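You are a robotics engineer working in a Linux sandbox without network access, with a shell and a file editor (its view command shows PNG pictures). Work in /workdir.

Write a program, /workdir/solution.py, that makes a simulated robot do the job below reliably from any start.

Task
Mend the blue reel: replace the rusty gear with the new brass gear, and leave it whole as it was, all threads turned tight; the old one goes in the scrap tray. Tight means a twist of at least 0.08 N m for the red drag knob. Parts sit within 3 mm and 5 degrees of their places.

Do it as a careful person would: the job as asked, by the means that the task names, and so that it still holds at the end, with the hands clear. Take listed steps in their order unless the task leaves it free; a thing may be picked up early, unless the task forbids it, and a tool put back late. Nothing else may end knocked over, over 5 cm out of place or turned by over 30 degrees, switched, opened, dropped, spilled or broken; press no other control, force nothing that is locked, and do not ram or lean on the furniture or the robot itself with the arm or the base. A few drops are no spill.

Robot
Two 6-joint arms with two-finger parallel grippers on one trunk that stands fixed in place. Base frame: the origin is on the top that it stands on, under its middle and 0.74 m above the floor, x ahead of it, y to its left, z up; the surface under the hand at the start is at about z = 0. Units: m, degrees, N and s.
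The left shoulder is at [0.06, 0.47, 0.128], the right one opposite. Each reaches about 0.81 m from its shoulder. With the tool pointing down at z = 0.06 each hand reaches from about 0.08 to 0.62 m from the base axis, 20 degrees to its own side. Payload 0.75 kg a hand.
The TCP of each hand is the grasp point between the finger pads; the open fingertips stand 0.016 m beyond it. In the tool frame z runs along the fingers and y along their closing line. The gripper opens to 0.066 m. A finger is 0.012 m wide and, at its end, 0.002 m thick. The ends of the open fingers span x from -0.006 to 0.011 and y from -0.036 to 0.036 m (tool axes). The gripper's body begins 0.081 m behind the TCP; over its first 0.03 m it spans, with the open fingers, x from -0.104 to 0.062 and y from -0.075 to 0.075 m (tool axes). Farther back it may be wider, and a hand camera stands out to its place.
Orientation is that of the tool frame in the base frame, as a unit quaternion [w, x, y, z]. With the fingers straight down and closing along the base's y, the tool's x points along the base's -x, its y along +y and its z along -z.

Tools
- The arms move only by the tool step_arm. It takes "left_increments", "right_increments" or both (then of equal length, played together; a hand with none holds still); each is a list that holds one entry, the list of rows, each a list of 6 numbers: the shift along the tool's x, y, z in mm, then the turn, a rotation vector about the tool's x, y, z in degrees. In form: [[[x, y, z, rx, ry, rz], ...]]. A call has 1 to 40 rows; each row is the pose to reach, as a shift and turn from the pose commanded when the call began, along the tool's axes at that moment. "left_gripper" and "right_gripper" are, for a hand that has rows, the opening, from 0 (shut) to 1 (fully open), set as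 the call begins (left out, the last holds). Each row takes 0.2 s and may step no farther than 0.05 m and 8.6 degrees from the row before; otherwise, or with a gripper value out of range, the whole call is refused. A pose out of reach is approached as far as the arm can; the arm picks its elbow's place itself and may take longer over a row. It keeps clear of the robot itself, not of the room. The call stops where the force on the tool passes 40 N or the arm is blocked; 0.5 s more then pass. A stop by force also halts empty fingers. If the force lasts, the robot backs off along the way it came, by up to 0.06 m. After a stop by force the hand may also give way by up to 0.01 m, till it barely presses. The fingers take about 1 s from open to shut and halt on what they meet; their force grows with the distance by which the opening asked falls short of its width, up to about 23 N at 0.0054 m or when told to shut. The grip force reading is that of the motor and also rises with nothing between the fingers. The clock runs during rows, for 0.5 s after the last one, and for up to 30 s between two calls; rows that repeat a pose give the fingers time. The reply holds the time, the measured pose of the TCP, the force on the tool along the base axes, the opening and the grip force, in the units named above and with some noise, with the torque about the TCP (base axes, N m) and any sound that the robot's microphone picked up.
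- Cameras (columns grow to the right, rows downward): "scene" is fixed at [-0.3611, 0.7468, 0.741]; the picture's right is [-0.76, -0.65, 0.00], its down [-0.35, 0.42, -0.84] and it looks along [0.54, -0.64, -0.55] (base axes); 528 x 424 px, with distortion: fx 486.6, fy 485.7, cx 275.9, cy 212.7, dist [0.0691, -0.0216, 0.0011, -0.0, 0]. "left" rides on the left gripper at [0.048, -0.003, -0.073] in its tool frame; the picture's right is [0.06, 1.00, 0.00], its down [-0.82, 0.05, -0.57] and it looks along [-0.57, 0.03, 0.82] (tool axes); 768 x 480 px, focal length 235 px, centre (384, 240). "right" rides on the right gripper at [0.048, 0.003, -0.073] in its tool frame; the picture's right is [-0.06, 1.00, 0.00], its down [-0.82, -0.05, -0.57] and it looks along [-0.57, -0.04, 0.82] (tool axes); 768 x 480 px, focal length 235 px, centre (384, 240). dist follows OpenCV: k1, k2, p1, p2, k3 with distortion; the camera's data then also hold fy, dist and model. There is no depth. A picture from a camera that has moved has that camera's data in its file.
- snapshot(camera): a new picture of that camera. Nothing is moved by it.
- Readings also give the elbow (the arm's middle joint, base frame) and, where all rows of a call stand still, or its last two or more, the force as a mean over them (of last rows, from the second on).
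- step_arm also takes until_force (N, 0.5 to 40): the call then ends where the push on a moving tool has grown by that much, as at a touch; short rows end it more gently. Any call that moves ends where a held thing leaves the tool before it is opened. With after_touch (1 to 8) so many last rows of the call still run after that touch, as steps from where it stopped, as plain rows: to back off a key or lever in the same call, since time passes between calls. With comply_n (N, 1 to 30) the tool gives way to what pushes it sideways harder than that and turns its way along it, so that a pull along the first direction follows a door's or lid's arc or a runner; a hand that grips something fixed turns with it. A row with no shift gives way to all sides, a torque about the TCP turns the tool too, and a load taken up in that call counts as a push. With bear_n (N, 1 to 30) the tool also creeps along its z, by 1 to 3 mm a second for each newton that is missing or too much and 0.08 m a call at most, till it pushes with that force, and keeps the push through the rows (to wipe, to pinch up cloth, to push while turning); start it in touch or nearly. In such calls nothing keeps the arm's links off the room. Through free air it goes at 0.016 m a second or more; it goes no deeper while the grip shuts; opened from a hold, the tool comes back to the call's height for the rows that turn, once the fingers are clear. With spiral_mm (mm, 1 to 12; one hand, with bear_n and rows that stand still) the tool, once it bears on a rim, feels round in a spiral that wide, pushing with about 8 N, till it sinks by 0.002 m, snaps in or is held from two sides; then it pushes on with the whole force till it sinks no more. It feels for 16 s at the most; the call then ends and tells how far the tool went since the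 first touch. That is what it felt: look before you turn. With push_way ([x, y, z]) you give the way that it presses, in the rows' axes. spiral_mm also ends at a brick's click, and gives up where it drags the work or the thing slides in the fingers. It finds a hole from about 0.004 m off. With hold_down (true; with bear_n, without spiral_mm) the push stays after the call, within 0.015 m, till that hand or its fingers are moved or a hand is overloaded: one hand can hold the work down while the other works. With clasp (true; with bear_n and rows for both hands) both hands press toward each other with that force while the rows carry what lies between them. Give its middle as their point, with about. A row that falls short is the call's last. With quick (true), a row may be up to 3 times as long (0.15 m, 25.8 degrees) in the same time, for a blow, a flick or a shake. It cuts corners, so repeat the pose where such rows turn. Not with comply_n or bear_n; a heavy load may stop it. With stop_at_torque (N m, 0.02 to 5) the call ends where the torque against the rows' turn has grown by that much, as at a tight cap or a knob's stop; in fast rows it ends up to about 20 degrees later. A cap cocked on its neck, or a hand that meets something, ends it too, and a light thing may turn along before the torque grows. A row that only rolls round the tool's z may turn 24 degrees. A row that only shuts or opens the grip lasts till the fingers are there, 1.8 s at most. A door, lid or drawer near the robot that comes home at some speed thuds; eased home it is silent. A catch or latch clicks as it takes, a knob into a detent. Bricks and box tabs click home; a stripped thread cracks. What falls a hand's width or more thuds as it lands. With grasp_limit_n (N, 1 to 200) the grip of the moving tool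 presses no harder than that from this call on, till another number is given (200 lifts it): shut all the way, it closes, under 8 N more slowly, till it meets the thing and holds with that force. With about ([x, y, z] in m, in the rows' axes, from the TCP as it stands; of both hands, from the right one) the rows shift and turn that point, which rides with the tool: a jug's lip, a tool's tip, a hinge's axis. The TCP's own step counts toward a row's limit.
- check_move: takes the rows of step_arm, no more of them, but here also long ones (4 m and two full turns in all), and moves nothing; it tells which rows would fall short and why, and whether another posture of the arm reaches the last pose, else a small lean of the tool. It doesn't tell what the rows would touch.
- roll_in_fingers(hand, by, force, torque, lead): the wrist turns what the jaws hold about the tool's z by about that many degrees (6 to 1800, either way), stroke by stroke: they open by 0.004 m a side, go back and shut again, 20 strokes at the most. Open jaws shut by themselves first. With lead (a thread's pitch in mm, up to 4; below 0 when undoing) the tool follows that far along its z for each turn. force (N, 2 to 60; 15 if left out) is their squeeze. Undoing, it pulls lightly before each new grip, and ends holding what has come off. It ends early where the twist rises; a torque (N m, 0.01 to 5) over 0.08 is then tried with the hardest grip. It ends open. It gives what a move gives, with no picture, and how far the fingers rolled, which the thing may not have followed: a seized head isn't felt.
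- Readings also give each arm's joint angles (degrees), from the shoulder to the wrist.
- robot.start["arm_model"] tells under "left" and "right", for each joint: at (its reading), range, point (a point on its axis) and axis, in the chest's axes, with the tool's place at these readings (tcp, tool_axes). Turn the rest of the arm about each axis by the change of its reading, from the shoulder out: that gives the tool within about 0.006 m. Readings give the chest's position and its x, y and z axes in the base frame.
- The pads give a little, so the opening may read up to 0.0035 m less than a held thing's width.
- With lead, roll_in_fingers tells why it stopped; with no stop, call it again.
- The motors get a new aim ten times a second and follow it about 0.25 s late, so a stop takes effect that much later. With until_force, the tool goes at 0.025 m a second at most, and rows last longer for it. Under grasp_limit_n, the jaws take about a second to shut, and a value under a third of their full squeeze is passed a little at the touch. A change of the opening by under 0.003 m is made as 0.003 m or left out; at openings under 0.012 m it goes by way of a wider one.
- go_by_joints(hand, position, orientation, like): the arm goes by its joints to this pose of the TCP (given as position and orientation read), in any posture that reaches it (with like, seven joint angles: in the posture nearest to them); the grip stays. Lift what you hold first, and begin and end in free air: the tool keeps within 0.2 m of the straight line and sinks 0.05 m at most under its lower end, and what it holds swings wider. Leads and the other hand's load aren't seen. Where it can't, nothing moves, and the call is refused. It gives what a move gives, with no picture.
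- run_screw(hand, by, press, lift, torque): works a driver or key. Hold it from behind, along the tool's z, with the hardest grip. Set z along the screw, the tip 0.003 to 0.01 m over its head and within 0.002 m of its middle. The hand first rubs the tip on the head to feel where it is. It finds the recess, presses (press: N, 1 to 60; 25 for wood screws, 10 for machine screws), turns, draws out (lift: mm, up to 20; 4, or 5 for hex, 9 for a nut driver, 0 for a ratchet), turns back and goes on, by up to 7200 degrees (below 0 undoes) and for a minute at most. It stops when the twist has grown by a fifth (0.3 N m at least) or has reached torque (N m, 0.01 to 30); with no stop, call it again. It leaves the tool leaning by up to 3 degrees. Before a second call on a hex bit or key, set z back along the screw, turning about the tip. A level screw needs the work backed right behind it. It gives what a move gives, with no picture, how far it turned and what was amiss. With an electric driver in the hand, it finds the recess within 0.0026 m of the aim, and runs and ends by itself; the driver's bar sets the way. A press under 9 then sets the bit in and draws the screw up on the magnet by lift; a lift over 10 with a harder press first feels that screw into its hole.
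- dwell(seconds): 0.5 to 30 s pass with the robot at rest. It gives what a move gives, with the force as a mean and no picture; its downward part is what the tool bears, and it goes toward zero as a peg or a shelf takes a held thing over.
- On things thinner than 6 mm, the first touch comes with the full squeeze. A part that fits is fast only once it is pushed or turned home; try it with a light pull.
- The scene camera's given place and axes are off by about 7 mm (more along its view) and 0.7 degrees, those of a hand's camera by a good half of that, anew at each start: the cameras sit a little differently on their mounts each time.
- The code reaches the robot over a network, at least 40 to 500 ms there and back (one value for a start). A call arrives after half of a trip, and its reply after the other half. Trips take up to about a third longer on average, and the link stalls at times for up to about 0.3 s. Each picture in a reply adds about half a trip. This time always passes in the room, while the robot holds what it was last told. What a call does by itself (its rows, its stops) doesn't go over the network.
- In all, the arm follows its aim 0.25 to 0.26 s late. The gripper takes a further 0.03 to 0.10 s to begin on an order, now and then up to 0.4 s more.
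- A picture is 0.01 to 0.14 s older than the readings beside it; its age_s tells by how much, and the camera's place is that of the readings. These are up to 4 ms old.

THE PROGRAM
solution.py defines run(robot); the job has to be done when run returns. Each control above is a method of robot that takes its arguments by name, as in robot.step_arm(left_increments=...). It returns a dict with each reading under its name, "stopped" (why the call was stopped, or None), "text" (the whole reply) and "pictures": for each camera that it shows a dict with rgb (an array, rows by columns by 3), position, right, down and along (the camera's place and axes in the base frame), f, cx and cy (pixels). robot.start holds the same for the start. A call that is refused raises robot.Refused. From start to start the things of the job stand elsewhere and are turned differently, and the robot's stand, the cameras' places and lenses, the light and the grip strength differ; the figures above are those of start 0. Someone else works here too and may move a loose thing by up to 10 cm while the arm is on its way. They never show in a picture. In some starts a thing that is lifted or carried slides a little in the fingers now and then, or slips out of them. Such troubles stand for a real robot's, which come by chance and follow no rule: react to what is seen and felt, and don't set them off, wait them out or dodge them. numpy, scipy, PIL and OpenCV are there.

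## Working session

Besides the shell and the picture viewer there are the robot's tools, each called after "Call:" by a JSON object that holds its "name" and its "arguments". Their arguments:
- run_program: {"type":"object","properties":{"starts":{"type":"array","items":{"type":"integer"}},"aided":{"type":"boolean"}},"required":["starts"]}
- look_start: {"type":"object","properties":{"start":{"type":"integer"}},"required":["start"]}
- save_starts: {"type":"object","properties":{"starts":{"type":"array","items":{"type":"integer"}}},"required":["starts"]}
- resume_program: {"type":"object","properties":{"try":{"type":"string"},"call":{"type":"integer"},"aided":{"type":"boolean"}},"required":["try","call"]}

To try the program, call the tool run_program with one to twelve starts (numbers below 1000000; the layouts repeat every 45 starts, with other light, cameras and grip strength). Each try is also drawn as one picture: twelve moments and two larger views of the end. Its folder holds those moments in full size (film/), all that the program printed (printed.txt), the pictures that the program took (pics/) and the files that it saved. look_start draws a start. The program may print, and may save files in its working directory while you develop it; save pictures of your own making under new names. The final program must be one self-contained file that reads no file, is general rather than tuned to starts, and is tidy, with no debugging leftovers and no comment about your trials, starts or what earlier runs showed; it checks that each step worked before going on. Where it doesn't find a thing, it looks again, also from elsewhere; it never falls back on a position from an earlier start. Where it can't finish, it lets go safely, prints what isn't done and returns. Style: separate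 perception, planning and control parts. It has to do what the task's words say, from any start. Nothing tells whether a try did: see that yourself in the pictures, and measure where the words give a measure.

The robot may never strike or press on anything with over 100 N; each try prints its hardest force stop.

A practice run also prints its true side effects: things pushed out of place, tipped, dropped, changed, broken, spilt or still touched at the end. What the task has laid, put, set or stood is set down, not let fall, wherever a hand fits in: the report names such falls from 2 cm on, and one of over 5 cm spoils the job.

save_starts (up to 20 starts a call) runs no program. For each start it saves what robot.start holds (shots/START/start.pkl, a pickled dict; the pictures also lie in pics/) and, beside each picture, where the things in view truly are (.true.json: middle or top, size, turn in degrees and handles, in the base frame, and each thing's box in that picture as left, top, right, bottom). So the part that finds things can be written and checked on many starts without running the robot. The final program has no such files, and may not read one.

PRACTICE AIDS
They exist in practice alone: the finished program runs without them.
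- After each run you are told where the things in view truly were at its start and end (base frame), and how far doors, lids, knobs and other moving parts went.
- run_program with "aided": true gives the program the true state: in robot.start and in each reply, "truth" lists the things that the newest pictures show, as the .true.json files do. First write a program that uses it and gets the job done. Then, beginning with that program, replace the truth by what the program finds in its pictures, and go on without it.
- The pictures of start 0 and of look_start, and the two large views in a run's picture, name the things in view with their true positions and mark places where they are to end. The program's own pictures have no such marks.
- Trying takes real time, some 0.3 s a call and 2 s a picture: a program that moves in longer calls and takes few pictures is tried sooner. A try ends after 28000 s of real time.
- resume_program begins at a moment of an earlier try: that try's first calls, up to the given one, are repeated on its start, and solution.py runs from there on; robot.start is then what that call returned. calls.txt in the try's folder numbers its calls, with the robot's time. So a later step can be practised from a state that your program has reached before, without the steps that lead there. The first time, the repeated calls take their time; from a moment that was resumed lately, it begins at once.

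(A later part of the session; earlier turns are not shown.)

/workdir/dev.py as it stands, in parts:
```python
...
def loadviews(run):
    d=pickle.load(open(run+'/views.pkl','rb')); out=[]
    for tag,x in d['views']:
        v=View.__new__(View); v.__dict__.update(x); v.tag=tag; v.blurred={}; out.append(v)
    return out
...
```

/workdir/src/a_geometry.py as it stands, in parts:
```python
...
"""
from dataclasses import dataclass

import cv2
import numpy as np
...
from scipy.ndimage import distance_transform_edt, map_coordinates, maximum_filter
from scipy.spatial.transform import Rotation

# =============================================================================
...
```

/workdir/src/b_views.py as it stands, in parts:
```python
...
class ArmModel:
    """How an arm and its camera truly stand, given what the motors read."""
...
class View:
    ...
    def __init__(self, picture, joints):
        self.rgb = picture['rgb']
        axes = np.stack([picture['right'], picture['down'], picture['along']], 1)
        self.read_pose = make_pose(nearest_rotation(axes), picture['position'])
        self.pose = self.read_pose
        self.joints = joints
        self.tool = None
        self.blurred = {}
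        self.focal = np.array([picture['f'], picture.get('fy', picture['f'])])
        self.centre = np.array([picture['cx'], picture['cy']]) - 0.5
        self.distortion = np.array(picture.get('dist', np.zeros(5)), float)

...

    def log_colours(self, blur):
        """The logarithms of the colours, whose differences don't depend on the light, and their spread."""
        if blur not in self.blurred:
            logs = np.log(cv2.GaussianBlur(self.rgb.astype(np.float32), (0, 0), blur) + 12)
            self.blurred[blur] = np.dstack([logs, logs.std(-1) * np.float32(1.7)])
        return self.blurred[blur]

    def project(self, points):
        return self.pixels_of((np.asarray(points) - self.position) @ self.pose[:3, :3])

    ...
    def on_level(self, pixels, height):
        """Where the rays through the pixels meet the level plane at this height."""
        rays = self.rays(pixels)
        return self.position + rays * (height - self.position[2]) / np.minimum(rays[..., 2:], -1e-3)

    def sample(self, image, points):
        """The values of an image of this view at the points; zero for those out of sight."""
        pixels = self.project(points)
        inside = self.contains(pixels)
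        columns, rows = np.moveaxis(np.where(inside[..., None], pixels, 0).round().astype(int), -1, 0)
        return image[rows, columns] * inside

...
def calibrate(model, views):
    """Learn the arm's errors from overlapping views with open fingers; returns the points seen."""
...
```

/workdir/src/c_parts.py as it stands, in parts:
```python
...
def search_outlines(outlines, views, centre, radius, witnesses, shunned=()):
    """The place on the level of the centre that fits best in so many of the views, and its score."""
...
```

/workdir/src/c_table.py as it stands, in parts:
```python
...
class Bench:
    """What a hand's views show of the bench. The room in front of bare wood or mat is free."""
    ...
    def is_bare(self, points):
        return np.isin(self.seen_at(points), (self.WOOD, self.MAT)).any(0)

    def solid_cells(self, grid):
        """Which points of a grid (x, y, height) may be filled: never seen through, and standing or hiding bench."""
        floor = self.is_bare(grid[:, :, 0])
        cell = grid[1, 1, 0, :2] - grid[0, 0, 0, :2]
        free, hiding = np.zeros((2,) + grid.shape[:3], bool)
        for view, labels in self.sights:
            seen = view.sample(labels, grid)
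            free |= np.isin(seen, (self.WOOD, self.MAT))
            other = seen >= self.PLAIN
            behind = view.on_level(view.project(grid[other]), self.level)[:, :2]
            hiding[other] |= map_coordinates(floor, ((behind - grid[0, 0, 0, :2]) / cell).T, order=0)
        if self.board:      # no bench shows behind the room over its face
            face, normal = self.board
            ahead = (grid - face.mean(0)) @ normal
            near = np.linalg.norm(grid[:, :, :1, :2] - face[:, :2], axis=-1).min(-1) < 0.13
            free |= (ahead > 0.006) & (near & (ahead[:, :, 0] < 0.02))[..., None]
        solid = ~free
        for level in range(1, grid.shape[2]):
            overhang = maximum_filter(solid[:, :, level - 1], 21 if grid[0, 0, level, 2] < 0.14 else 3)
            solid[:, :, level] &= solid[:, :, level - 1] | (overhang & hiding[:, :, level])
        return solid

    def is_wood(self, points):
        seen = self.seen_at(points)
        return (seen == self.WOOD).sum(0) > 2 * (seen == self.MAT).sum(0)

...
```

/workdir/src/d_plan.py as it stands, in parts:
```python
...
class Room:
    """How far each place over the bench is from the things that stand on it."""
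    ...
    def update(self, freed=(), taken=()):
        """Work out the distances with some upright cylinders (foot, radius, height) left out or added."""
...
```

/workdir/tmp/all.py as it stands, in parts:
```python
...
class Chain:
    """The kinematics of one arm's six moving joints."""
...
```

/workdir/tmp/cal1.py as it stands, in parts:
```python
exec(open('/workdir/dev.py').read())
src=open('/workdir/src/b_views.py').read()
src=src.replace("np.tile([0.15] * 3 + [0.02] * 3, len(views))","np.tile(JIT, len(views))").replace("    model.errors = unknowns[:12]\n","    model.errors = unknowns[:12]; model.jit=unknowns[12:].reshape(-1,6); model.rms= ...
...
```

Call:
{"name": "run_program", "arguments": {"starts": [46,47,49,52,58,89,55,56]}}

```text
start 46: the program did not end by itself; ended at 211 s after 100 calls; force stops 0; side effects: surf knob is still touched; picture: runs/022_start46/film.png
truly, at the start (base frame, m): brass gear middle [0.336, 0.062, 0.006], turned -104.0 degrees; gold spool middle [0.155, -0.05, 0.133], turned -90.0 degrees; red drag knob middle [0.155, -0.05, 0.169], turned -90.0 degrees; surf scrap top [0.113, -0.286, 0.004], turned -115.0 degrees; leaflet middle [0.431, -0.247, 0.133], turned -79.0 degrees; scrap tray middle [0.113, -0.286, 0.011], turned -115.0 degrees; blue reel middle [0.169, -0.029, 0.091], turned -90.0 degrees
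truly, at the end (base frame, m): brass gear middle [0.336, 0.062, 0.006], turned -104.0 degrees; gold spool middle [0.155, -0.05, 0.133], turned -90.0 degrees; red drag knob middle [0.154, -0.049, 0.2], turned 23.0 degrees; surf scrap top [0.113, -0.286, 0.004], turned -115.0 degrees; blue reel middle [0.168, -0.029, 0.091], turned -90.0 degrees; reel cradle middle [0.155, -0.05, 0.02], turned -90.0 degrees; scrap tray middle [0.113, -0.286, 0.011], turned -115.0 degrees; service mat middle [0.099, 0.191, 0.002], turned -98.0 degrees; leaflet middle [0.431, -0.247, 0.133], turned -79.0 degrees

start 47: the program did not end by itself; ended at 325 s after 145 calls; force stops 0; side effects: surf worn is still touched; picture: runs/022_start47/film.png
truly, at the start (base frame, m): brass gear middle [0.167, 0.251, 0.01], turned -164.0 degrees; gold spool middle [0.155, -0.05, 0.133], turned -90.0 degrees; red drag knob middle [0.155, -0.05, 0.169], turned -90.0 degrees; surf scrap top [0.146, -0.258, 0.004], turned -72.0 degrees; leaflet middle [0.464, -0.196, 0.133], turned -101.0 degrees; blue reel middle [0.169, -0.029, 0.091], turned -90.0 degrees; scrap tray middle [0.146, -0.258, 0.011], turned -72.0 degrees; reel cradle middle [0.155, -0.05, 0.02], turned -90.0 degrees
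truly, at the end (base frame, m): brass gear middle [0.167, 0.251, 0.01], turned -164.0 degrees; spool bearing middle [0.271, -0.245, 0.004], turned -92.0 degrees; gold spool middle [0.235, -0.377, 0.026], turned -137.0 degrees; red drag knob middle [0.26, -0.173, 0.01], turned -6.0 degrees; rusty gear middle [0.159, -0.23, 0.223], turned -99.0 degrees; surf scrap top [0.146, -0.258, 0.004], turned -72.0 degrees; scrap tray middle [0.146, -0.258, 0.011], turned -72.0 degrees; blue reel middle [0.168, -0.029, 0.091], turned -90.0 degrees; reel cradle middle [0.155, -0.05, 0.02], turned -90.0 degrees; leaflet middle [0.464, -0.196, 0.133], turned -101.0 degrees; service mat middle [0.101, 0.206, 0.002], turned -81.0 degrees

start 49: the program ran to its end; ended at 936 s after 493 calls; force stops 3, the hardest at 40 N; side effects: none; picture: runs/022_start49/film.png
truly, at the start (base frame, m): brass gear middle [0.097, 0.149, 0.01], turned -41.0 degrees; gold spool middle [0.155, -0.05, 0.133], turned -90.0 degrees; red drag knob middle [0.155, -0.05, 0.169], turned -90.0 degrees; surf scrap top [0.13, -0.288, 0.004], turned -71.0 degrees; leaflet middle [0.464, -0.188, 0.133], turned -88.0 degrees; scrap tray middle [0.13, -0.288, 0.011], turned -71.0 degrees; blue reel middle [0.169, -0.029, 0.091], turned -90.0 degrees; reel cradle middle [0.155, -0.05, 0.02], turned -90.0 degrees
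truly, at the end (base frame, m): brass gear middle [0.155, -0.05, 0.116], turned 24.0 degrees; gold spool middle [0.155, -0.05, 0.133], turned -92.0 degrees; red drag knob middle [0.155, -0.05, 0.169], turned -35.0 degrees; rusty gear middle [0.144, -0.287, 0.01], turned 142.0 degrees; surf scrap top [0.143, -0.291, 0.004], turned -71.0 degrees; scrap tray middle [0.143, -0.291, 0.011], turned -71.0 degrees; service mat middle [0.092, 0.222, 0.002], turned -55.0 degrees; leaflet middle [0.464, -0.188, 0.133], turned -88.0 degrees; blue reel middle [0.169, -0.03, 0.091], turned -91.0 degrees; reel cradle middle [0.155, -0.05, 0.02], turned -90.0 degrees
Trouble: the right arm was stopped: stopped in row 7 (right hand): the held thing left the tool; the commanded pose is now the measured one.
Trouble: the right arm was stopped: stopped in row 10 (right hand): the held thing left the tool; the commanded pose is now the measured one.
Trouble: the right arm was stopped: stopped in row 1 (right hand): the force on the tool passed its limit at 40 N (the readings are from after the stop); the commanded pose is now the measured one.
Trouble: the right arm was stopped: stopped in row 1 (right hand): the force on the tool passed its limit at 40 N (the readings are from after the stop); the commanded pose is now the measured one.
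Trouble: the right arm was stopped: stopped in row 2 (right hand): the force on the tool passed its limit at 40 N (the readings are from after the stop); the commanded pose is now the measured one.
The reel is mended.

start 52: the program did not end by itself; ended at 227 s after 98 calls; force stops 0; side effects: surf knob is still touched; picture: runs/022_start52/film.png
truly, at the start (base frame, m): brass gear middle [0.189, 0.265, 0.01], turned -115.0 degrees; gold spool middle [0.155, -0.05, 0.133], turned -90.0 degrees; red drag knob middle [0.155, -0.05, 0.169], turned -90.0 degrees; surf scrap top [0.135, -0.241, 0.004], turned -125.0 degrees; leaflet middle [0.416, -0.211, 0.133], turned -76.0 degrees; blue reel middle [0.169, -0.029, 0.091], turned -90.0 degrees; scrap tray middle [0.135, -0.241, 0.011], turned -125.0 degrees; reel cradle middle [0.155, -0.05, 0.02], turned -90.0 degrees
truly, at the end (base frame, m): brass gear middle [0.189, 0.265, 0.01], turned -115.0 degrees; gold spool middle [0.155, -0.05, 0.133], turned -85.0 degrees; red drag knob middle [0.156, -0.05, 0.198], turned 24.0 degrees; surf scrap top [0.135, -0.241, 0.004], turned -125.0 degrees; blue reel middle [0.169, -0.029, 0.091], turned -89.0 degrees; reel cradle middle [0.155, -0.05, 0.02], turned -90.0 degrees; scrap tray middle [0.135, -0.241, 0.011], turned -125.0 degrees; leaflet middle [0.416, -0.211, 0.133], turned -76.0 degrees; service mat middle [0.1, 0.213, 0.002], turned -110.0 degrees

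start 58: the program ran to its end; ended at 807 s after 393 calls; force stops 0; side effects: none; picture: runs/022_start58/film.png
truly, at the start (base frame, m): brass gear middle [0.071, 0.332, 0.006], turned -59.0 degrees; gold spool middle [0.155, -0.05, 0.133], turned -90.0 degrees; red drag knob middle [0.155, -0.05, 0.169], turned -90.0 degrees; surf scrap top [0.129, -0.238, 0.004], turned -100.0 degrees; leaflet middle [0.448, -0.184, 0.133], turned -94.0 degrees; blue reel middle [0.169, -0.029, 0.091], turned -90.0 degrees; scrap tray middle [0.129, -0.238, 0.011], turned -100.0 degrees; reel cradle middle [0.155, -0.05, 0.02], turned -90.0 degrees
truly, at the end (base frame, m): brass gear middle [0.155, -0.05, 0.116], turned -40.0 degrees; spool bearing middle [0.155, -0.05, 0.125], turned -93.0 degrees; gold spool middle [0.155, -0.05, 0.133], turned -90.0 degrees; red drag knob middle [0.155, -0.05, 0.169], turned 18.0 degrees; rusty gear middle [0.129, -0.233, 0.01], turned -174.0 degrees; surf scrap top [0.129, -0.238, 0.004], turned -100.0 degrees; scrap tray middle [0.129, -0.238, 0.011], turned -100.0 degrees; service mat middle [0.125, 0.19, 0.002], turned -90.0 degrees; leaflet middle [0.448, -0.184, 0.133], turned -94.0 degrees; blue reel middle [0.169, -0.03, 0.091], turned -91.0 degrees; reel cradle middle [0.155, -0.05, 0.02], turned -90.0 degrees
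The reel is mended.

start 89: the program did not end by itself; ended at 384 s after 169 calls; force stops 0; side effects: none; picture: runs/022_start89/film.png
truly, at the start (base frame, m): brass gear middle [0.246, 0.261, 0.006], turned 157.0 degrees; gold spool middle [0.155, 0.0, 0.133], turned -90.0 degrees; red drag knob middle [0.155, 0.0, 0.169], turned -90.0 degrees; surf scrap top [0.161, -0.214, 0.004], turned -65.0 degrees; leaflet middle [0.439, -0.141, 0.133], turned -101.0 degrees; blue reel middle [0.169, 0.021, 0.091], turned -90.0 degrees; reel cradle middle [0.155, 0.0, 0.02], turned -90.0 degrees; scrap tray middle [0.161, -0.214, 0.011], turned -65.0 degrees; service mat middle [0.131, 0.266, 0.002], turned -91.0 degrees
truly, at the end (base frame, m): spool bearing middle [0.208, -0.347, 0.004], turned -137.0 degrees; gold spool middle [0.267, -0.13, 0.026], turned -107.0 degrees; red drag knob middle [0.04, -0.275, 0.01], turned 36.0 degrees; rusty gear middle [0.163, -0.211, 0.01], turned -100.0 degrees; surf scrap top [0.161, -0.214, 0.004], turned -65.0 degrees; blue reel middle [0.168, 0.021, 0.091], turned -89.0 degrees; reel cradle middle [0.155, 0.0, 0.02], turned -90.0 degrees; scrap tray middle [0.161, -0.214, 0.011], turned -65.0 degrees; service mat middle [0.131, 0.266, 0.002], turned -91.0 degrees; leaflet middle [0.439, -0.141, 0.133], turned -101.0 degrees

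start 55: the program ran to its end; ended at 661 s after 307 calls; force stops 1, the hardest at 40 N; side effects: surf worn on the floor; surf worn was dropped, not set down; picture: runs/022_start55/film.png
truly, at the start (base frame, m): gold spool middle [0.155, -0.1, 0.133], turned -90.0 degrees; red drag knob middle [0.155, -0.1, 0.169], turned -90.0 degrees; surf scrap top [0.094, -0.284, 0.004], turned -57.0 degrees; leaflet middle [0.452, -0.299, 0.133], turned -106.0 degrees; blue reel middle [0.169, -0.079, 0.091], turned -90.0 degrees; scrap tray middle [0.094, -0.284, 0.011], turned -57.0 degrees; reel cradle middle [0.155, -0.1, 0.02], turned -90.0 degrees
truly, at the end (base frame, m): spool bearing middle [0.304, -0.279, 0.004], turned -1.0 degrees; gold spool middle [0.221, -0.314, 0.026], turned -137.0 degrees; red drag knob middle [0.218, -0.238, 0.01], turned -22.0 degrees; surf scrap top [0.094, -0.284, 0.004], turned -57.0 degrees; leaflet middle [0.452, -0.299, 0.133], turned -106.0 degrees; scrap tray middle [0.094, -0.284, 0.011], turned -57.0 degrees; service mat middle [0.133, 0.178, 0.002], turned -102.0 degrees; blue reel middle [0.168, -0.079, 0.091], turned -90.0 degrees; reel cradle middle [0.155, -0.1, 0.02], turned -90.0 degrees
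Trouble: the fingers do not hold the rusty gear.
Trouble: the right arm was stopped: stopped in row 11 (right hand): the force on the tool passed its limit at 40 N (the readings are from after the stop); the commanded pose is now the measured one.
Trouble: the rusty gear is not where it was.
Trouble: the rusty gear is not where it was.
Trouble: the rusty gear is not where it was.
Trouble: the rusty gear is not where it was.
Trouble: something is in the way of the right hand.
Trouble: the rusty gear is not where it was.
Trouble: the rusty gear is not where it was.
Not done: put the rusty gear in the scrap tray; put the reel together with the brass gear; turn the drag knob tight.

start 56: the program did not end by itself; ended at 471 s after 199 calls; force stops 0; side effects: none; picture: runs/022_start56/film.png
truly, at the start (base frame, m): brass gear middle [0.313, 0.043, 0.006], turned -142.0 degrees; gold spool middle [0.155, -0.05, 0.133], turned -90.0 degrees; red drag knob middle [0.155, -0.05, 0.169], turned -90.0 degrees; surf scrap top [0.12, -0.241, 0.004], turned -63.0 degrees; leaflet middle [0.408, -0.216, 0.133], turned -102.0 degrees; white bulk line middle [0.68, -0.505, 0.038], turned -85.0 degrees; scrap tray middle [0.12, -0.241, 0.011], turned -63.0 degrees; green bulk line middle [0.67, -0.62, 0.038], turned -110.0 degrees
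truly, at the end (base frame, m): brass gear middle [0.307, 0.125, 0.006], turned -143.0 degrees; spool bearing middle [0.243, -0.25, 0.004], turned -93.0 degrees; gold spool middle [0.216, -0.321, 0.026], turned -109.0 degrees; red drag knob middle [0.245, -0.191, 0.01], turned -143.0 degrees; rusty gear middle [0.12, -0.236, 0.01], turned -89.0 degrees; surf scrap top [0.12, -0.241, 0.004], turned -63.0 degrees; blue reel middle [0.168, -0.029, 0.091], turned -89.0 degrees; reel cradle middle [0.155, -0.05, 0.02], turned -90.0 degrees; scrap tray middle [0.12, -0.241, 0.011], turned -63.0 degrees; leaflet middle [0.408, -0.216, 0.133], turned -102.0 degrees; service mat middle [0.104, 0.205, 0.002], turned -78.0 degrees
Trouble: the fingers do not hold the brass gear.
```

```bash
cd /workdir && for s in 46 47 52 89 56; do echo "== $s"; ls runs/022_start$s; cat runs/022_start$s/printed.txt | tail -5; tail -n 4 runs/022_start$s/log.txt | cut -c1-200; tail -n 2 runs/022_start$s/calls.txt | cut -c1-200; done; free -m; cat /sys/fs/cgroup/memory.max /sys/fs/cgroup/memory.peak /sys/fs/cgroup/memory.events 2>/dev/null; df -h /workdir | tail -1
```

```text
== 46
calls.txt
film
film.png
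log.txt
pics
printed.txt
solution.py
  210    < set_gap 0.0365 [149.6 -47.3 186. ]
  210   < grip held [ 1.3 -0.5 16.2] t179.9
  212   < move [148.9 -46.7 210.3] err [-0.7  0.7  1.4] gap 0.0365
  212  > put_aside .
99 210.1 s step_arm
100 211.5 s step_arm
== 47
calls.txt
film
film.png
log.txt
pics
printed.txt
solution.py
  321   > find_tray .
  321    < find_tray ([ 151. -254.    7.], 0.734)
  325    < travel [ 161.8 -226.4  240.8] err [-0.8 -0.1  0.8] gap 0.0228
  325    < find_tray ([ 153. -252.    7.], 0.681)
144 324.7 s step_arm
145 324.7 s snapshot
== 52
calls.txt
film
film.png
log.txt
pics
printed.txt
solution.py
  225    < set_gap 0.0365 [154.8 -51.  183.7]
  225   < grip held [ 0.8  0.  15.5] t180.0
  226   < move [154.3 -51.5 206.6] err [-0.5 -0.4  0.2] gap 0.0365
  226  > put_aside .
97 224.7 s step_arm
98 226.4 s step_arm
== 89
calls.txt
film
film.png
log.txt
pics
printed.txt
solution.py
  383    < fit_outlines views [41, 42, 43] from [169.1   5.4 173.2] t0.0 -> ([169.    5.1 173.2] t0.0, 0.4566)
  383    < fit_outlines views [41, 42, 43] from [169.    5.1 173.2] t0.0 -> ([168.8   4.7 173.2] t0.0, 0.37)
  383   < read_reel count 0 tip [168.8   4.7 173.2] axis [169.    5.1 173.2] lift 0.0
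  383  > take_from_bench . brass gear
168 383.4 s step_arm
169 383.7 s snapshot
== 56
calls.txt
film
film.png
log.txt
pics
printed.txt
solution.py
Trouble: the fingers do not hold the brass gear.
  470    < fit_outlines views [52, 53, 54] from [165.5 -45.7 174.8] t0.0 -> ([165.8 -45.9 174.8] t0.0, 0.5141)
  470    < fit_outlines views [52, 53, 54] from [165.8 -45.9 174.8] t0.0 -> ([165.6 -45.7 174.8] t0.0, 0.447)
  470   < read_reel count 0 tip [165.6 -45.7 174.8] axis [165.8 -45.9 174.8] lift 0.0
  470  > take_from_bench . brass gear
198 470.1 s step_arm
199 470.5 s snapshot
               total        used        free      shared  buff/cache   available
Mem:            3984         361        3573          13         271        3623
Swap:              0           0           0
/dev/vda        252G  4.1G   78G   5% /
```

```bash
cd /workdir && f(){ grep -v -E "< (line_up|anchor)" $1 | cut -c1-160 | awk '!(/roll_by/ && /gap 0.06/)' | grep -v "fit_outlines.*0\.0[0-9]*)$"; }; f runs/022_start55/log.txt | awk '/take_from_shaft . rusty/{p=1} p' | head -75
```

```text
  339  > take_from_shaft . rusty gear
  339   > see_reel .
  339   > grip . rusty gear [149.2 -98.2 116.4] 76.52 0 0.0016
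  343    < move [150.1 -96.8 134.7] err [ 0.6 -0.1 -0.2] gap 0.0417
  344    < set_gap 0.0228 [150.3 -96.9 134.1]
  344   < grip held [ 1.6  0.8 17.7] t179.8
  347   < move [149.7 -97.3 211.8] err [-0.5 -0.5 -0.3] gap 0.0102
  347  !! take_from_shaft the fingers do not hold the rusty gear
  347  > recover .
  349    SOUND ['heard: thud, thud, thud, thud']
  349   < set_gap 0.024 [150.1 -97.8 212.2]
  350   SOUND ['heard: thud']
  350  > see_reel .
  353   < travel [148.9 -98.6 211.4] err [-0.4  0.1 -0. ] gap 0.066
  358    < fit_outlines views [36, 37, 38] from [149.3 -98.7 176.4] t0.0 -> ([149.4 -98.3 176.4] t0.0, 0.5292)
  358    < fit_outlines views [36, 37, 38] from [149.4 -98.3 176.4] t0.0 -> ([149.3 -98.7 176.4] t0.0, 0.3506)
  358   < read_reel count 0 tip [149.3 -98.7 176.4] axis [149.4 -98.3 176.4] lift 0.0
  358  > search . rusty gear
  364   < travel [150.1 -98.7 230.4] err [ 0.8 -0.   0.4] gap 0.066
  369   < travel [148.9 -99.  229.9] err [-0.4 -0.3 -0.1] gap 0.066
  374   < travel [149.1 -98.3 230.2] err [-0.2  0.4  0.2] gap 0.066
  374   > spot . rusty gear . [149.3 -98.7 176.4] 0.13
  374    < search_outlines views [39, 40, 41] from [149.3 -98.7   4.4] -> ([127.3 -84.7   4.4], 0.377)
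  374  > take_from_bench . rusty gear
  374   < choose_grasp ([126.1 -83.8  22.9] t180.0, 0) spin -61 room -21
  374   > examine . rusty gear . [126.1 -83.8  22.9] t180.0 .
  380     STOP stopped in row 11 (right hand): the force on the tool passed its limit at 40 N (the readings are from after the stop); the commanded pose is now 
  380    !! travel the right arm was stopped: stopped in row 11 (right hand): the force on the tool passed its limit at 40 N (the readings are from after the st
  380   !! examine the right arm was stopped: stopped in row 11 (right hand): the force on the tool passed its limit at 40 N (the readings are from after the st
  380  !! take_from_bench the right arm was stopped: stopped in row 11 (right hand): the force on the tool passed its limit at 40 N (the readings are from after
  380  > recover .
  381   < set_gap 0.066 [ 160.4 -109.6  149.2]
  383  > search . rusty gear
  392   < travel [126.4 -84.9 230.9] err [-0.9 -0.2  0.9] gap 0.066
  398   < travel [128.  -84.9 230.3] err [ 0.7 -0.3  0.3] gap 0.066
  403   < travel [126.9 -84.5 230.3] err [-0.4  0.1  0.3] gap 0.066
  403   > spot . rusty gear . [127.3 -84.7   4.4] 0.13
  403    < search_outlines views [42, 43, 44] from [127.3 -84.7   4.4] -> ([ 121.3 -232.7    4.4], 0.2992)
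  403  > take_from_bench . rusty gear
  403   < choose_grasp ([ 120.1 -233.6   22.9] t180.0, 0) spin -141 room -6
  403   > examine . rusty gear . [ 120.1 -233.6   22.9] t180.0 .
  413    < travel [ 162.3 -238.    97.8] err [ 0.4 -0.4 -0. ] gap 0.066
  415    < move [ 124.1 -191.8   97.8] err [ 0.   0.1 -0.1] gap 0.066
  417    < move [ 120.4 -232.8   82.7] err [ 0.3  0.9 -0.2] gap 0.066
  417    < fit_outlines views [45, 46, 47] from [ 121.3 -232.7    4.4] t0.0 -> ([ 122.1 -233.9    2.9] t0.0, 0.217)
  417   !! examine the rusty gear is not where it was
  417  !! take_from_bench the rusty gear is not where it was
  417  > recover .
  420   < set_gap 0.066 [ 120.9 -233.1   82.4]
  422  > search . rusty gear
  434   < travel [ 121.4 -232.2  229.7] err [ 0.1  0.5 -0.3] gap 0.066
  439   < travel [ 121.3 -232.6  230.4] err [0.  0.1 0.4] gap 0.066
  444   < travel [ 121.6 -232.1  230.2] err [0.4 0.6 0.2] gap 0.066
  444   > spot . rusty gear . [ 121.3 -232.7    4.4] 0.13
  444    < search_outlines views [48, 49, 50] from [ 121.3 -232.7    4.4] -> ([ 211.3 -232.7    4.4], 0.3483)
  444  > take_from_bench . rusty gear
  444   < choose_grasp ([ 212.1 -233.9   22.9] t180.0, 0) spin 115 room 3
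  444   > examine . rusty gear . [ 212.1 -233.9   22.9] t180.0 .
  462    < travel [ 179.4 -258.6   97.8] err [ 1.4 -0.3 -0.1] gap 0.066
  465    < move [ 187.2 -200.1   97.9] err [-0.5 -0.4  0.1] gap 0.066
  467    < move [ 211.6 -233.7   82.6] err [-0.6  0.2 -0.3] gap 0.066
  467    < fit_outlines views [51, 52, 53] from [ 211.3 -232.7    4.4] t0.0 -> ([ 212.5 -232.8    4.4] t0.0, 0.2194)
  467   !! examine the rusty gear is not where it was
  467  !! take_from_bench the rusty gear is not where it was
  467  > recover .
  469   < set_gap 0.066 [ 211.8 -233.9   82.4]
  472  > search . rusty gear
  475   < travel [ 210.3 -231.8  228.9] err [-0.9  0.9 -1.1] gap 0.066
  480   < travel [ 212.  -233.1  230.6] err [ 0.7 -0.4  0.6] gap 0.066
  486   < travel [ 210.9 -232.8  230.2] err [-0.4 -0.1  0.2] gap 0.066
  486   > spot . rusty gear . [ 211.3 -232.7    4.4] 0.13
  486    < search_outlines views [54, 55, 56] from [ 211.3 -232.7    4.4] -> ([ 225.3 -240.7    4.4], 0.3996)
  486  > take_from_bench . rusty gear
  486   < choose_grasp ([ 226.8 -240.9   22.9] t180.0, 0) spin 67 room 1
  486   > examine . rusty gear . [ 226.8 -240.9   22.9] t180.0 .
```

View /workdir/runs/022_start55/film.png

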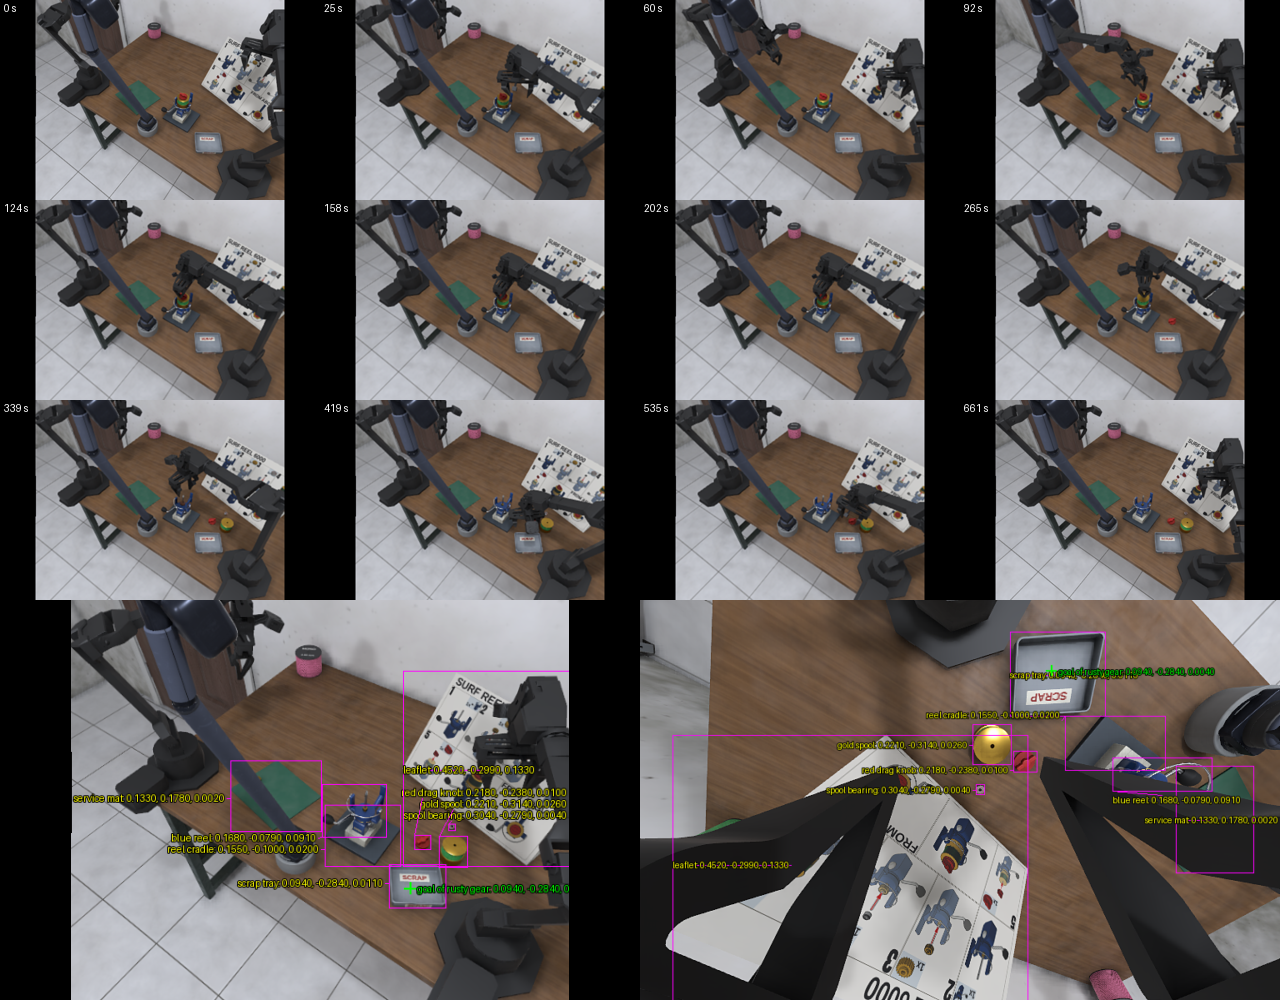

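```bash
cd /workdir && f(){ grep -v -E "< (line_up|anchor)" $1 | cut -c1-150 | awk '!(/roll_by/ && /gap 0.06/)' | grep -v "fit_outlines.*0\.0[0-9]*)$"; }; f runs/022_start49/log.txt | grep -n -B14 -A10 "STOP.*\(left the\|40 N\)" | grep -v '!!' | cut -d- -f2- | head -150
```

```text
  235    < move [ 242.7 -180.9   16. ] err [0.7 0.2 5.7] gap 0.0365
  236    < set_gap 0.0486 [ 242.5 -180.7   15.8]
  238    < move [ 243.2 -178.3   41. ] err [0.7 2.3 0.2] gap 0.0486
  238  > see_reel .
  244   < travel [145.2 -44.  206.7] err [-1.5  0.   1.6] gap 0.0656
  249    < fit_outlines views [27, 28, 29] from [146.7 -44.  170.1] t0.0 -> ([146.8 -44.5 170.1] t0.0, 0.4919)
  249    < fit_outlines views [27, 28, 29] from [146.8 -44.5 170.1] t0.0 -> ([146.6 -44.2 170.1] t0.0, 0.6173)
  249   < read_reel count 3 tip [146.6 -44.2 170.1] axis [146.8 -44.5 170.1] lift 0.0
  249  > take_from_shaft . spool
  249   > see_reel .
  249   > grip . spool [146.6 -44.2 107.1] 78.54 0 0.0016
  252    < move [147.  -43.6 156.8] err [ 0.1 -0.9 -0.3] gap 0.0656
  253    < set_gap 0.055 [146.4 -44.4 155.9]
  253   < grip held [-0.5  0.1 48.8] t179.6
115:  256    STOP stopped in row 7 (right hand): the held thing left the tool; the commanded pose is now the measured one
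  256  > recover .
  257   < set_gap 0.0 [145.9 -44.5 217.2]
  259  > see_reel .
  263   < travel [146.1 -45.5 205.8] err [-0.4 -1.3  0.7] gap 0.0659
  267    < fit_outlines views [30, 31, 32] from [146.6 -44.2 170.1] t0.0 -> ([146.  -45.2 170.1] t0.0, 0.4837)
  267    < fit_outlines views [30, 31, 32] from [146.  -45.2 170.1] t0.0 -> ([146.7 -44.3 170.1] t0.0, 0.6187)
  267   < read_reel count 3 tip [146.7 -44.3 170.1] axis [146.  -45.2 170.1] lift 0.0
  267  > take_from_shaft . spool
-
  318  > see_reel .
  326   < travel [146.6 -44.4 205.2] err [-0.1 -0.2  0. ] gap 0.0656
  330    < fit_outlines views [36, 37, 38] from [146.7 -44.2 170.1] t0.0 -> ([146.4 -44.3 170.1] t0.0, 0.6451)
  330    < fit_outlines views [36, 37, 38] from [146.4 -44.3 170.1] t0.0 -> ([146.3 -44.  170.1] t0.0, 0.419)
  330   < read_reel count 1 tip [146.3 -44.  170.1] axis [146.4 -44.3 170.1] lift 0.0
  330  > take_from_shaft . rusty gear
  330   > see_reel .
  330   > grip . rusty gear [146.4 -44.3 110.1] 78.58 0 0.0016
  333    < move [147.9 -43.7 126.3] err [ 1.2 -0.9 -2.3] gap 0.0416
  336    < move [144.3 -42.5 129.9] err [-1.5 -0.3 -0.6] gap 0.0416
  338    < move [149.  -43.1 128.9] err [ 1.3 -0.7 -0.5] gap 0.0416
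  340    < move [145.2 -42.7 128.4] err [-0.7 -0.4 -0.8] gap 0.0416
  342    < set_gap 0.023 [145.5 -43.3 127.7]
  342   < grip held [ 0.8 -1.1 17.6] t179.7
174:  345    STOP stopped in row 10 (right hand): the held thing left the tool; the commanded pose is now the measured one
  345  > recover .
  346   < set_gap 0.0 [145.8 -43.1 204. ]
  348  > see_reel .
  351   < travel [147.1 -44.4 206. ] err [ 0.8 -0.4  0.9] gap 0.0656
  356    < fit_outlines views [39, 40, 41] from [146.3 -44.  170.1] t0.0 -> ([146.9 -44.1 170.1] t0.0, 0.6507)
  356    < fit_outlines views [39, 40, 41] from [146.9 -44.1 170.1] t0.0 -> ([146.7 -44.1 170.1] t0.0, 0.4407)
  356   < read_reel count 1 tip [146.7 -44.1 170.1] axis [146.9 -44.1 170.1] lift 0.0
  356  > take_from_shaft . rusty gear
-
  359    < move [148.3 -43.7 127.8] err [ 1.1 -1.1 -0.8] gap 0.0416
  360    < set_gap 0.023 [148.  -43.8 126.9]
  360   < grip held [ 0.5  1.  16.8] t179.8
  363   < move [147.3 -43.3 204.8] err [-0.7  0.5 -0.1] gap 0.023
  363  > put_in_tray .
  363   > find_tray .
  363    < find_tray ([ 127.  -281.     2.7], 0.6874)
  367    < travel [ 137.4 -253.5  239.4] err [ 0.4 -0.8 -0.6] gap 0.023
  367    < find_tray ([ 129.  -279.     2.7], 0.642)
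  367   < choose_grasp ([ 129.5 -277.6   21.2] t180.0, 0) spin -2 room 24
  367   > set_down . [ 129.  -279.     2.7] 70.2
  372    < travel [ 130.7 -279.9   79.6] err [ 0.6 -1.   0.1] gap 0.023
  373    < move [ 129.4 -278.7   31. ] err [-0.7  0.2 -0.5] gap 0.023
  375    < move [ 130.7 -277.5   19.4] err [0.6 1.4 3.9] gap 0.023
201:  376     STOP stopped in row 1 (right hand): the force on the tool passed its limit at 40 N (the readings are from after the stop); the commanded pos
  376  > recover .
  378   < set_gap 0.049 [ 130.7 -276.8   19.7]
  381  > see_reel .
  386   < travel [145.1 -44.  207.3] err [-1.6  0.1  2.2] gap 0.0659
  390    < fit_outlines views [43, 44, 45] from [146.7 -44.1 170.1] t0.0 -> ([147.  -44.4 170.1] t0.0, 0.5328)
  390    < fit_outlines views [43, 44, 45] from [147.  -44.4 170.1] t0.0 -> ([146.6 -44.3 170.1] t0.0, 0.4375)
  390   < read_reel count 0 tip [146.6 -44.3 170.1] axis [147.  -44.4 170.1] lift 0.0
-
  424    < move [ 129.7 -276.8   22.4] err [-0.3  0.3 -0.5] gap 0.0419
  425    < set_gap 0.023 [ 129.8 -276.8   21.9]
  425   < grip held [ 1.7 -0.4 17.6] t179.5
  426   < move [ 130.1 -275.4   83. ] err [0.3 1.4 1.1] gap 0.023
  426  > put_in_tray .
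  426   > find_tray .
  426    < find_tray ([ 127.  -281.     2.7], 0.7084)
  430    < travel [ 136.6 -252.2  240. ] err [-0.4  0.5 -0. ] gap 0.023
  430    < find_tray ([ 132.  -279.     2.7], 0.6247)
  430   < choose_grasp ([ 132.5 -277.6   21.2] t180.0, 0) spin -2 room 23
  430   > set_down . [ 132.  -279.     2.7] 69.41
  436    < travel [ 132.2 -277.3   80.6] err [-0.   0.   0.2] gap 0.023
  438    < move [ 131.8 -278.4   31.9] err [-0.4 -1.1 -0.4] gap 0.023
  440    < move [ 132.6 -276.3   19.5] err [0.3 0.9 3.2] gap 0.023
241:  441     STOP stopped in row 1 (right hand): the force on the tool passed its limit at 40 N (the readings are from after the stop); the commanded pos
  441  > recover .
  443   < set_gap 0.0483 [ 132.7 -275.9   19.6]
  446  > search . rusty gear
  452   < travel [ 131.9 -279.8  231.6] err [-0.1 -0.8  1.6] gap 0.0659
  458   < travel [ 131.6 -280.   230.2] err [-0.4 -1.   0.2] gap 0.0659
  463   < travel [ 132.8 -279.5  231.4] err [ 0.8 -0.5  1.4] gap 0.0659
  463   > spot . rusty gear . [ 132.  -279.     2.7] 0.13
-
  481    < move [ 132.5 -276.1   22.9] err [ 0.2  0.1 -0.2] gap 0.0419
  483    < set_gap 0.023 [ 132.3 -275.9   22.7]
  483   < grip held [ 1.6 -0.2 18.1] t179.7
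  484   < move [ 132.  -274.7   82.2] err [-0.3  1.2 -0.5] gap 0.023
  484  > put_in_tray .
  484   > find_tray .
  484    < find_tray ([ 130.  -284.     2.7], 0.7142)
  488    < travel [ 141.1 -255.6  239.4] err [ 0.5  0.3 -0.6] gap 0.023
  488    < find_tray ([ 138.  -282.     2.7], 0.613)
  488   < choose_grasp ([ 138.6 -280.6   21.2] t180.0, 0) spin -2 room 23
  488   > set_down . [ 138.  -282.     2.7] 67.53
  493    < travel [ 138.8 -280.9   80.1] err [ 0.4 -0.5 -0.7] gap 0.023
  495    < move [ 138.2 -281.2   33.3] err [-0.3 -0.8  0.5] gap 0.023
  497    < move [ 139.4 -278.9   20.3] err [1.  1.5 3.5] gap 0.023
276:  498     STOP stopped in row 2 (right hand): the force on the tool passed its limit at 40 N (the readings are from after the stop); the commanded pos
  498  > recover .
  500   < set_gap 0.0454 [ 139.5 -278.8   19.6]
  502  > search . rusty gear
  507   < travel [ 138.  -282.8  230.8] err [-0.  -0.8  0.8] gap 0.0659
  512   < travel [ 137.6 -282.3  231.4] err [-0.4 -0.3  1.4] gap 0.0659
  517   < travel [ 138.3 -283.   230.9] err [ 0.3 -1.   0.9] gap 0.0659
  517   > spot . rusty gear . [ 138.  -282.     2.7] 0.13
```

```bash
cd /workdir && f(){ grep -v -E "< (line_up|anchor)" $1 | cut -c1-150 | awk '!(/roll_by/ && /gap 0.06/)' | grep -v "fit_outlines.*0\.0[0-9]*)$"; }; f runs/022_start56/log.txt | awk '/take_from_bench . brass/{p=1} p' | head -40
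```

```text
  397  > take_from_bench . brass gear
  397   < choose_grasp ([320.4  45.8  23.3] t158.0, 22) spin 123 room 5
  397   > examine . brass gear . [320.4  45.8  23.3] t158.0 .
  409    < travel [319.7  45.7 130.8] err [-0.7 -0.1 -2.6] gap 0.066
  411    < move [320.1  46.6  82.5] err [-0.3  0.9 -0.8] gap 0.066
  411    < fit_outlines views [44, 45] from [322.   48.    5.1] t0.0 -> ([323.4  46.5   6.9] t0.0, 0.6959)
  411    < fit_outlines views [44, 45] from [323.4  46.5   6.9] t0.0 -> ([323.7  46.6   6.7] t1.6, 0.6963)
  413   < move [321.1  45.4  53.2] err [-0.7  1.  -2. ] gap 0.042
  413   > grip . brass gear [323.4  46.5   6.9] 53.84 22 0.0022
  415    < move [321.2  44.6  25.2] err [-0.6  0.3  0. ] gap 0.042
  416    < set_gap 0.0 [320.8  45.2  23.7]
  416   !! grip the fingers do not hold the brass gear
  416  !! take_from_bench the fingers do not hold the brass gear
  416  > recover .
  418   < set_gap 0.0 [321.1  44.3  23.6]
  421  > rest .
  427   < travel [240.8 359.5 278.9] err [ 0.8 -0.5 -1.1] gap 0.066
  427  > see_reel .
  432   < travel [135.9 -43.7 203.6] err [-0.4 -1.   0.3] gap 0.0658
  437    < fit_outlines views [46, 47, 48] from [136.3 -42.8 168.3] t0.0 -> ([135.8 -43.1 168.3] t0.0, 0.5286)
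  437    < fit_outlines views [46, 47, 48] from [135.8 -43.1 168.3] t0.0 -> ([136.3 -42.5 168.3] t0.0, 0.389)
  437   < read_reel count 0 tip [136.3 -42.5 168.3] axis [135.8 -43.1 168.3] lift 0.0
  437  > rest .
  442   < travel [ 220.  -359.4  290.5] err [0.  0.6 0.5] gap 0.0658
  442  > search . brass gear
  448   < travel [322.8  48.1 229.6] err [ 0.8  0.1 -0.4] gap 0.066
  454   < travel [322.8  48.4 230. ] err [ 0.8  0.4 -0. ] gap 0.066
  460   < travel [322.   48.1 229.7] err [ 0.   0.1 -0.3] gap 0.066
  460   > spot . brass gear . [322.   48.    5.1] 0.13
  460    < search_outlines views [49, 50, 51] from [322.   48.    5.1] -> ([316.  130.    5.1], 0.7324)
  460  > see_reel .
  465   < travel [163.1 -39.3 211.9] err [-1.3  0.9  3.1] gap 0.066
  470    < fit_outlines views [52, 53, 54] from [165.5 -45.7 174.8] t0.0 -> ([165.8 -45.9 174.8] t0.0, 0.5141)
  470    < fit_outlines views [52, 53, 54] from [165.8 -45.9 174.8] t0.0 -> ([165.6 -45.7 174.8] t0.0, 0.447)
  470   < read_reel count 0 tip [165.6 -45.7 174.8] axis [165.8 -45.9 174.8] lift 0.0
  470  > take_from_bench . brass gear
```

```bash
cd /workdir && cat > tmp/mem.py <<'EOF'
exec(open('/workdir/dev.py').read())
import resource,tracemalloc
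rss=lambda: resource.getrusage(resource.RUSAGE_SELF).ru_maxrss//1024
print('start',rss())
run='runs/022_start58'; A=loadviews(run); d=pickle.load(open(run+'/views.pkl','rb')); st=d['start']; del d
V=[v for v in A if v.tag.startswith('right survey')]; print(len(A),len(V),rss())
M=ArmModel(Chain(st,'right')); tracemalloc.start()
def step(n):
    c,p=tracemalloc.get_traced_memory(); print(n,'now',c>>20,'peak',p>>20,'rss',rss(),'t',round(time.process_time(),1)); tracemalloc.reset_peak()
pts=calibrate(M,V); step('cal')
search_outlines(KNOB.outlines,V[:6],np.array([.18,0,.16]),.25,3); step('search')
B=Bench(V,pts); step('bench')
R=Room(B); step('room'); R.update(); step('update'); print(R.solid.sum())
EOF
python3 tmp/mem.py
```

```text
start 80
81 10 254
cal now 1 peak 41 rss 269 t 7.7
search now 35 peak 40 rss 269 t 9.2
bench now 95 peak 102 rss 298 t 9.6
room now 116 peak 382 rss 601 t 11.6
update now 123 peak 168 rss 601 t 11.8
346186
```

```bash
cd /workdir && cat > tmp/ed.py <<'EOF'
def sub(f,a,b):
    f='/workdir/'+f; s=open(f).read(); assert s.count(a)==1,(f,a[:70],s.count(a)); open(f,'w').write(s.replace(a,b))
def between(f,a,b,new):
    f='/workdir/'+f; s=open(f).read(); i=s.index(a); j=s.index(b,i+1) if b else len(s); open(f,'w').write(s[:i]+new+s[j:])
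G='src/a_geometry.py'; V='src/b_views.py'; P='src/c_parts.py'; T='src/c_table.py'; D='src/d_plan.py'; H='src/e_hand.py'; W='src/f_worker.py'; J='src/g_job.py'
EOF
python3 - <<'EOF'
exec(open('/workdir/tmp/ed.py').read())
sub(G,"from dataclasses import dataclass\n","from dataclasses import dataclass\nfrom functools import lru_cache\n")
sub(G,"from scipy.spatial.transform import Rotation\n","from scipy.spatial import cKDTree\nfrom scipy.spatial.transform import Rotation\n")
sub(V,"        self.blurred = {}\n","")
between(V,"    def log_colours","    def project",'''    @lru_cache(maxsize=24)
    def log_colours(self, blur):
        """The logarithms of the colours, whose differences don't depend on the light, and their spread."""
        logs = np.log(cv2.GaussianBlur(self.rgb.astype(np.float32), (0, 0), blur) + 12)
        return np.dstack([logs, logs.std(-1) * np.float32(1.7)])

''')
between(T,"    def solid_cells","    def is_wood",'''    def solid_cells(self, grid):
        """Which points of a grid (x, y, height) may be filled: never seen through, and standing or hiding bench."""
        floor = self.is_bare(grid[:, :, 0])
        cell = grid[1, 1, 0, :2] - grid[0, 0, 0, :2]
        free, hiding = np.zeros((2,) + grid.shape[:3], bool)
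        for level, layer in enumerate(np.moveaxis(grid, 2, 0)):
            for view, labels in self.sights:
                seen = view.sample(labels, layer)
                free[:, :, level] |= np.isin(seen, (self.WOOD, self.MAT))
                other = seen >= self.PLAIN
                behind = view.on_level(view.project(layer[other]), self.level)[:, :2]
                hiding[other, level] |= map_coordinates(floor, ((behind - grid[0, 0, 0, :2]) / cell).T, order=0)
        if self.board:      # no bench shows behind the room over its face
            face, normal = self.board
            ahead = grid @ normal - face.mean(0) @ normal
            near = cKDTree(face[:, :2]).query(grid[:, :, 0, :2])[0] < 0.13
            free |= (ahead > 0.006) & (near & (ahead[:, :, 0] < 0.02))[..., None]
        solid = ~free
        for level in range(1, grid.shape[2]):
            overhang = maximum_filter(solid[:, :, level - 1], 21 if grid[0, 0, level, 2] < 0.14 else 3)
            solid[:, :, level] &= solid[:, :, level - 1] | (overhang & hiding[:, :, level])
        return solid

''')
EOF
python3 tmp/mem.py; sed -n '195,204p' runs/022_start49/calls.txt >/dev/null; awk '$2>371 && $2<379' runs/022_start49/calls.txt; awk '$2>338 && $2<350' runs/022_start55/calls.txt
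```

```text
start 80
81 10 254
cal now 1 peak 41 rss 269 t 7.4
search now 35 peak 40 rss 269 t 8.7
bench now 95 peak 102 rss 298 t 9.1
room now 116 peak 136 rss 340 t 10.2
update now 123 peak 168 rss 378 t 10.4
346186
174 371.6 s step_arm
175 373.2 s step_arm
176 375.3 s step_arm
177 376.3 s step_arm
178 378.1 s step_arm
139 338.8 s step_arm
140 339.6 s snapshot
141 342.6 s step_arm
142 344.1 s step_arm
143 347.0 s step_arm
144 348.6 s step_arm
```

```bash
cd /workdir && cat > solution.py <<'EOF'
import numpy as np
def show(t,r): print(t,r['right_position'],r['right_force'],r['right_finger_gap'],r.get('stopped'))
def run(robot):
    show('start',robot.start)
    show('dwell',robot.dwell(seconds=0.5))
    robot.snapshot(camera='right')
    r=robot.step_arm(right_increments=[[[0,0,-z,0,0,0] for z in (3,5,7,7)]]); show('up',r)
    r=robot.step_arm(right_increments=[[[0,0,0,0,0,0]]*3],right_gripper=.53); show('open',r)
    print([ (t['name'],t['centre']) for t in robot.snapshot(camera='right')['truth'] if 'rusty' in t['name'] or 'tray' in t['name']])
EOF
```

```text
(no output)
```

Call:
{"name": "resume_program", "arguments": {"try": "022_start49", "call": 176, "aided": true}}

```text
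start 49: the program ran to its end; ended at 380 s after 5 calls; force stops 0; side effects: surf scrap is still touched; picture: runs/023_start49/film.png
truly, at the start (base frame, m): brass gear middle [0.097, 0.149, 0.01], turned -41.0 degrees; gold spool middle [0.155, -0.05, 0.133], turned -90.0 degrees; red drag knob middle [0.155, -0.05, 0.169], turned -90.0 degrees; surf scrap top [0.13, -0.288, 0.004], turned -71.0 degrees; leaflet middle [0.464, -0.188, 0.133], turned -88.0 degrees; scrap tray middle [0.13, -0.288, 0.011], turned -71.0 degrees; blue reel middle [0.169, -0.029, 0.091], turned -90.0 degrees; reel cradle middle [0.155, -0.05, 0.02], turned -90.0 degrees
truly, at the end (base frame, m): brass gear middle [0.097, 0.149, 0.01], turned -41.0 degrees; spool bearing middle [0.269, -0.285, 0.004], turned -153.0 degrees; gold spool middle [0.283, -0.118, 0.026], turned -95.0 degrees; red drag knob middle [0.247, -0.189, 0.01], turned -7.0 degrees; rusty gear middle [0.134, -0.285, 0.01], turned -106.0 degrees; surf scrap top [0.132, -0.288, 0.004], turned -71.0 degrees; scrap tray middle [0.132, -0.288, 0.011], turned -71.0 degrees; reel cradle middle [0.155, -0.05, 0.02], turned -90.0 degrees; blue reel middle [0.168, -0.029, 0.091], turned -90.0 degrees; leaflet middle [0.464, -0.188, 0.133], turned -88.0 degrees; service mat middle [0.092, 0.223, 0.002], turned -55.0 degrees
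start [0.139, -0.2807, 0.0192] [-2.2, -3.5, 29.9] 0.023 None
dwell [0.139, -0.2807, 0.0192] [-2.5, -3.6, 31.8] 0.023 None
up [0.1384, -0.2825, 0.019] [1.5, 2.8, -0.1] 0.023 None
open [0.138, -0.2827, 0.019] [3.6, 4.3, 2.1] 0.0349 None
[('rusty gear', [0.134, -0.285, 0.01]), ('scrap tray', [0.132, -0.288, 0.011])]
```

```bash
cd /workdir && cat > solution.py <<'EOF'
import numpy as np, cv2
def run(robot):
    r=robot.snapshot(camera='right')
    print(r['right_position'] if 'right_position' in r else '',[ (t['name'],t['centre'],t['tilt'],t['yaw']) for t in r['truth'] if 'rusty' in t['name']])
    cv2.imwrite('held.png',cv2.resize(r['pictures']['right']['rgb'][200:400,270:500,::-1],None,fx=4,fy=4,interpolation=cv2.INTER_CUBIC))
    r=robot.dwell(seconds=1); print(r['right_position'],r['right_finger_gap'],r['right_finger_force'])
EOF
```

```text
(no output)
```

Call:
{"name": "resume_program", "arguments": {"try": "022_start55", "call": 143, "aided": true}}

```text
start 55: the program ran to its end; ended at 349 s after 2 calls; force stops 0; side effects: surf worn on the floor; surf worn was dropped, not set down; picture: runs/024_start55/film.png
truly, at the start (base frame, m): gold spool middle [0.155, -0.1, 0.133], turned -90.0 degrees; red drag knob middle [0.155, -0.1, 0.169], turned -90.0 degrees; surf scrap top [0.094, -0.284, 0.004], turned -57.0 degrees; leaflet middle [0.452, -0.299, 0.133], turned -106.0 degrees; blue reel middle [0.169, -0.079, 0.091], turned -90.0 degrees; scrap tray middle [0.094, -0.284, 0.011], turned -57.0 degrees; reel cradle middle [0.155, -0.1, 0.02], turned -90.0 degrees
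truly, at the end (base frame, m): spool bearing middle [0.304, -0.279, 0.004], turned -1.0 degrees; gold spool middle [0.221, -0.314, 0.026], turned -137.0 degrees; red drag knob middle [0.22, -0.243, 0.01], turned -26.0 degrees; surf scrap top [0.094, -0.284, 0.004], turned -57.0 degrees; blue reel middle [0.168, -0.079, 0.091], turned -90.0 degrees; reel cradle middle [0.155, -0.1, 0.02], turned -90.0 degrees; scrap tray middle [0.094, -0.284, 0.011], turned -57.0 degrees; service mat middle [0.133, 0.178, 0.002], turned -102.0 degrees; leaflet middle [0.452, -0.299, 0.133], turned -106.0 degrees
 [('rusty gear', [0.061, -0.092, 0.014], 61, -36.0)]
[0.1545, -0.0942, 0.2097] 0.0 24.5
```

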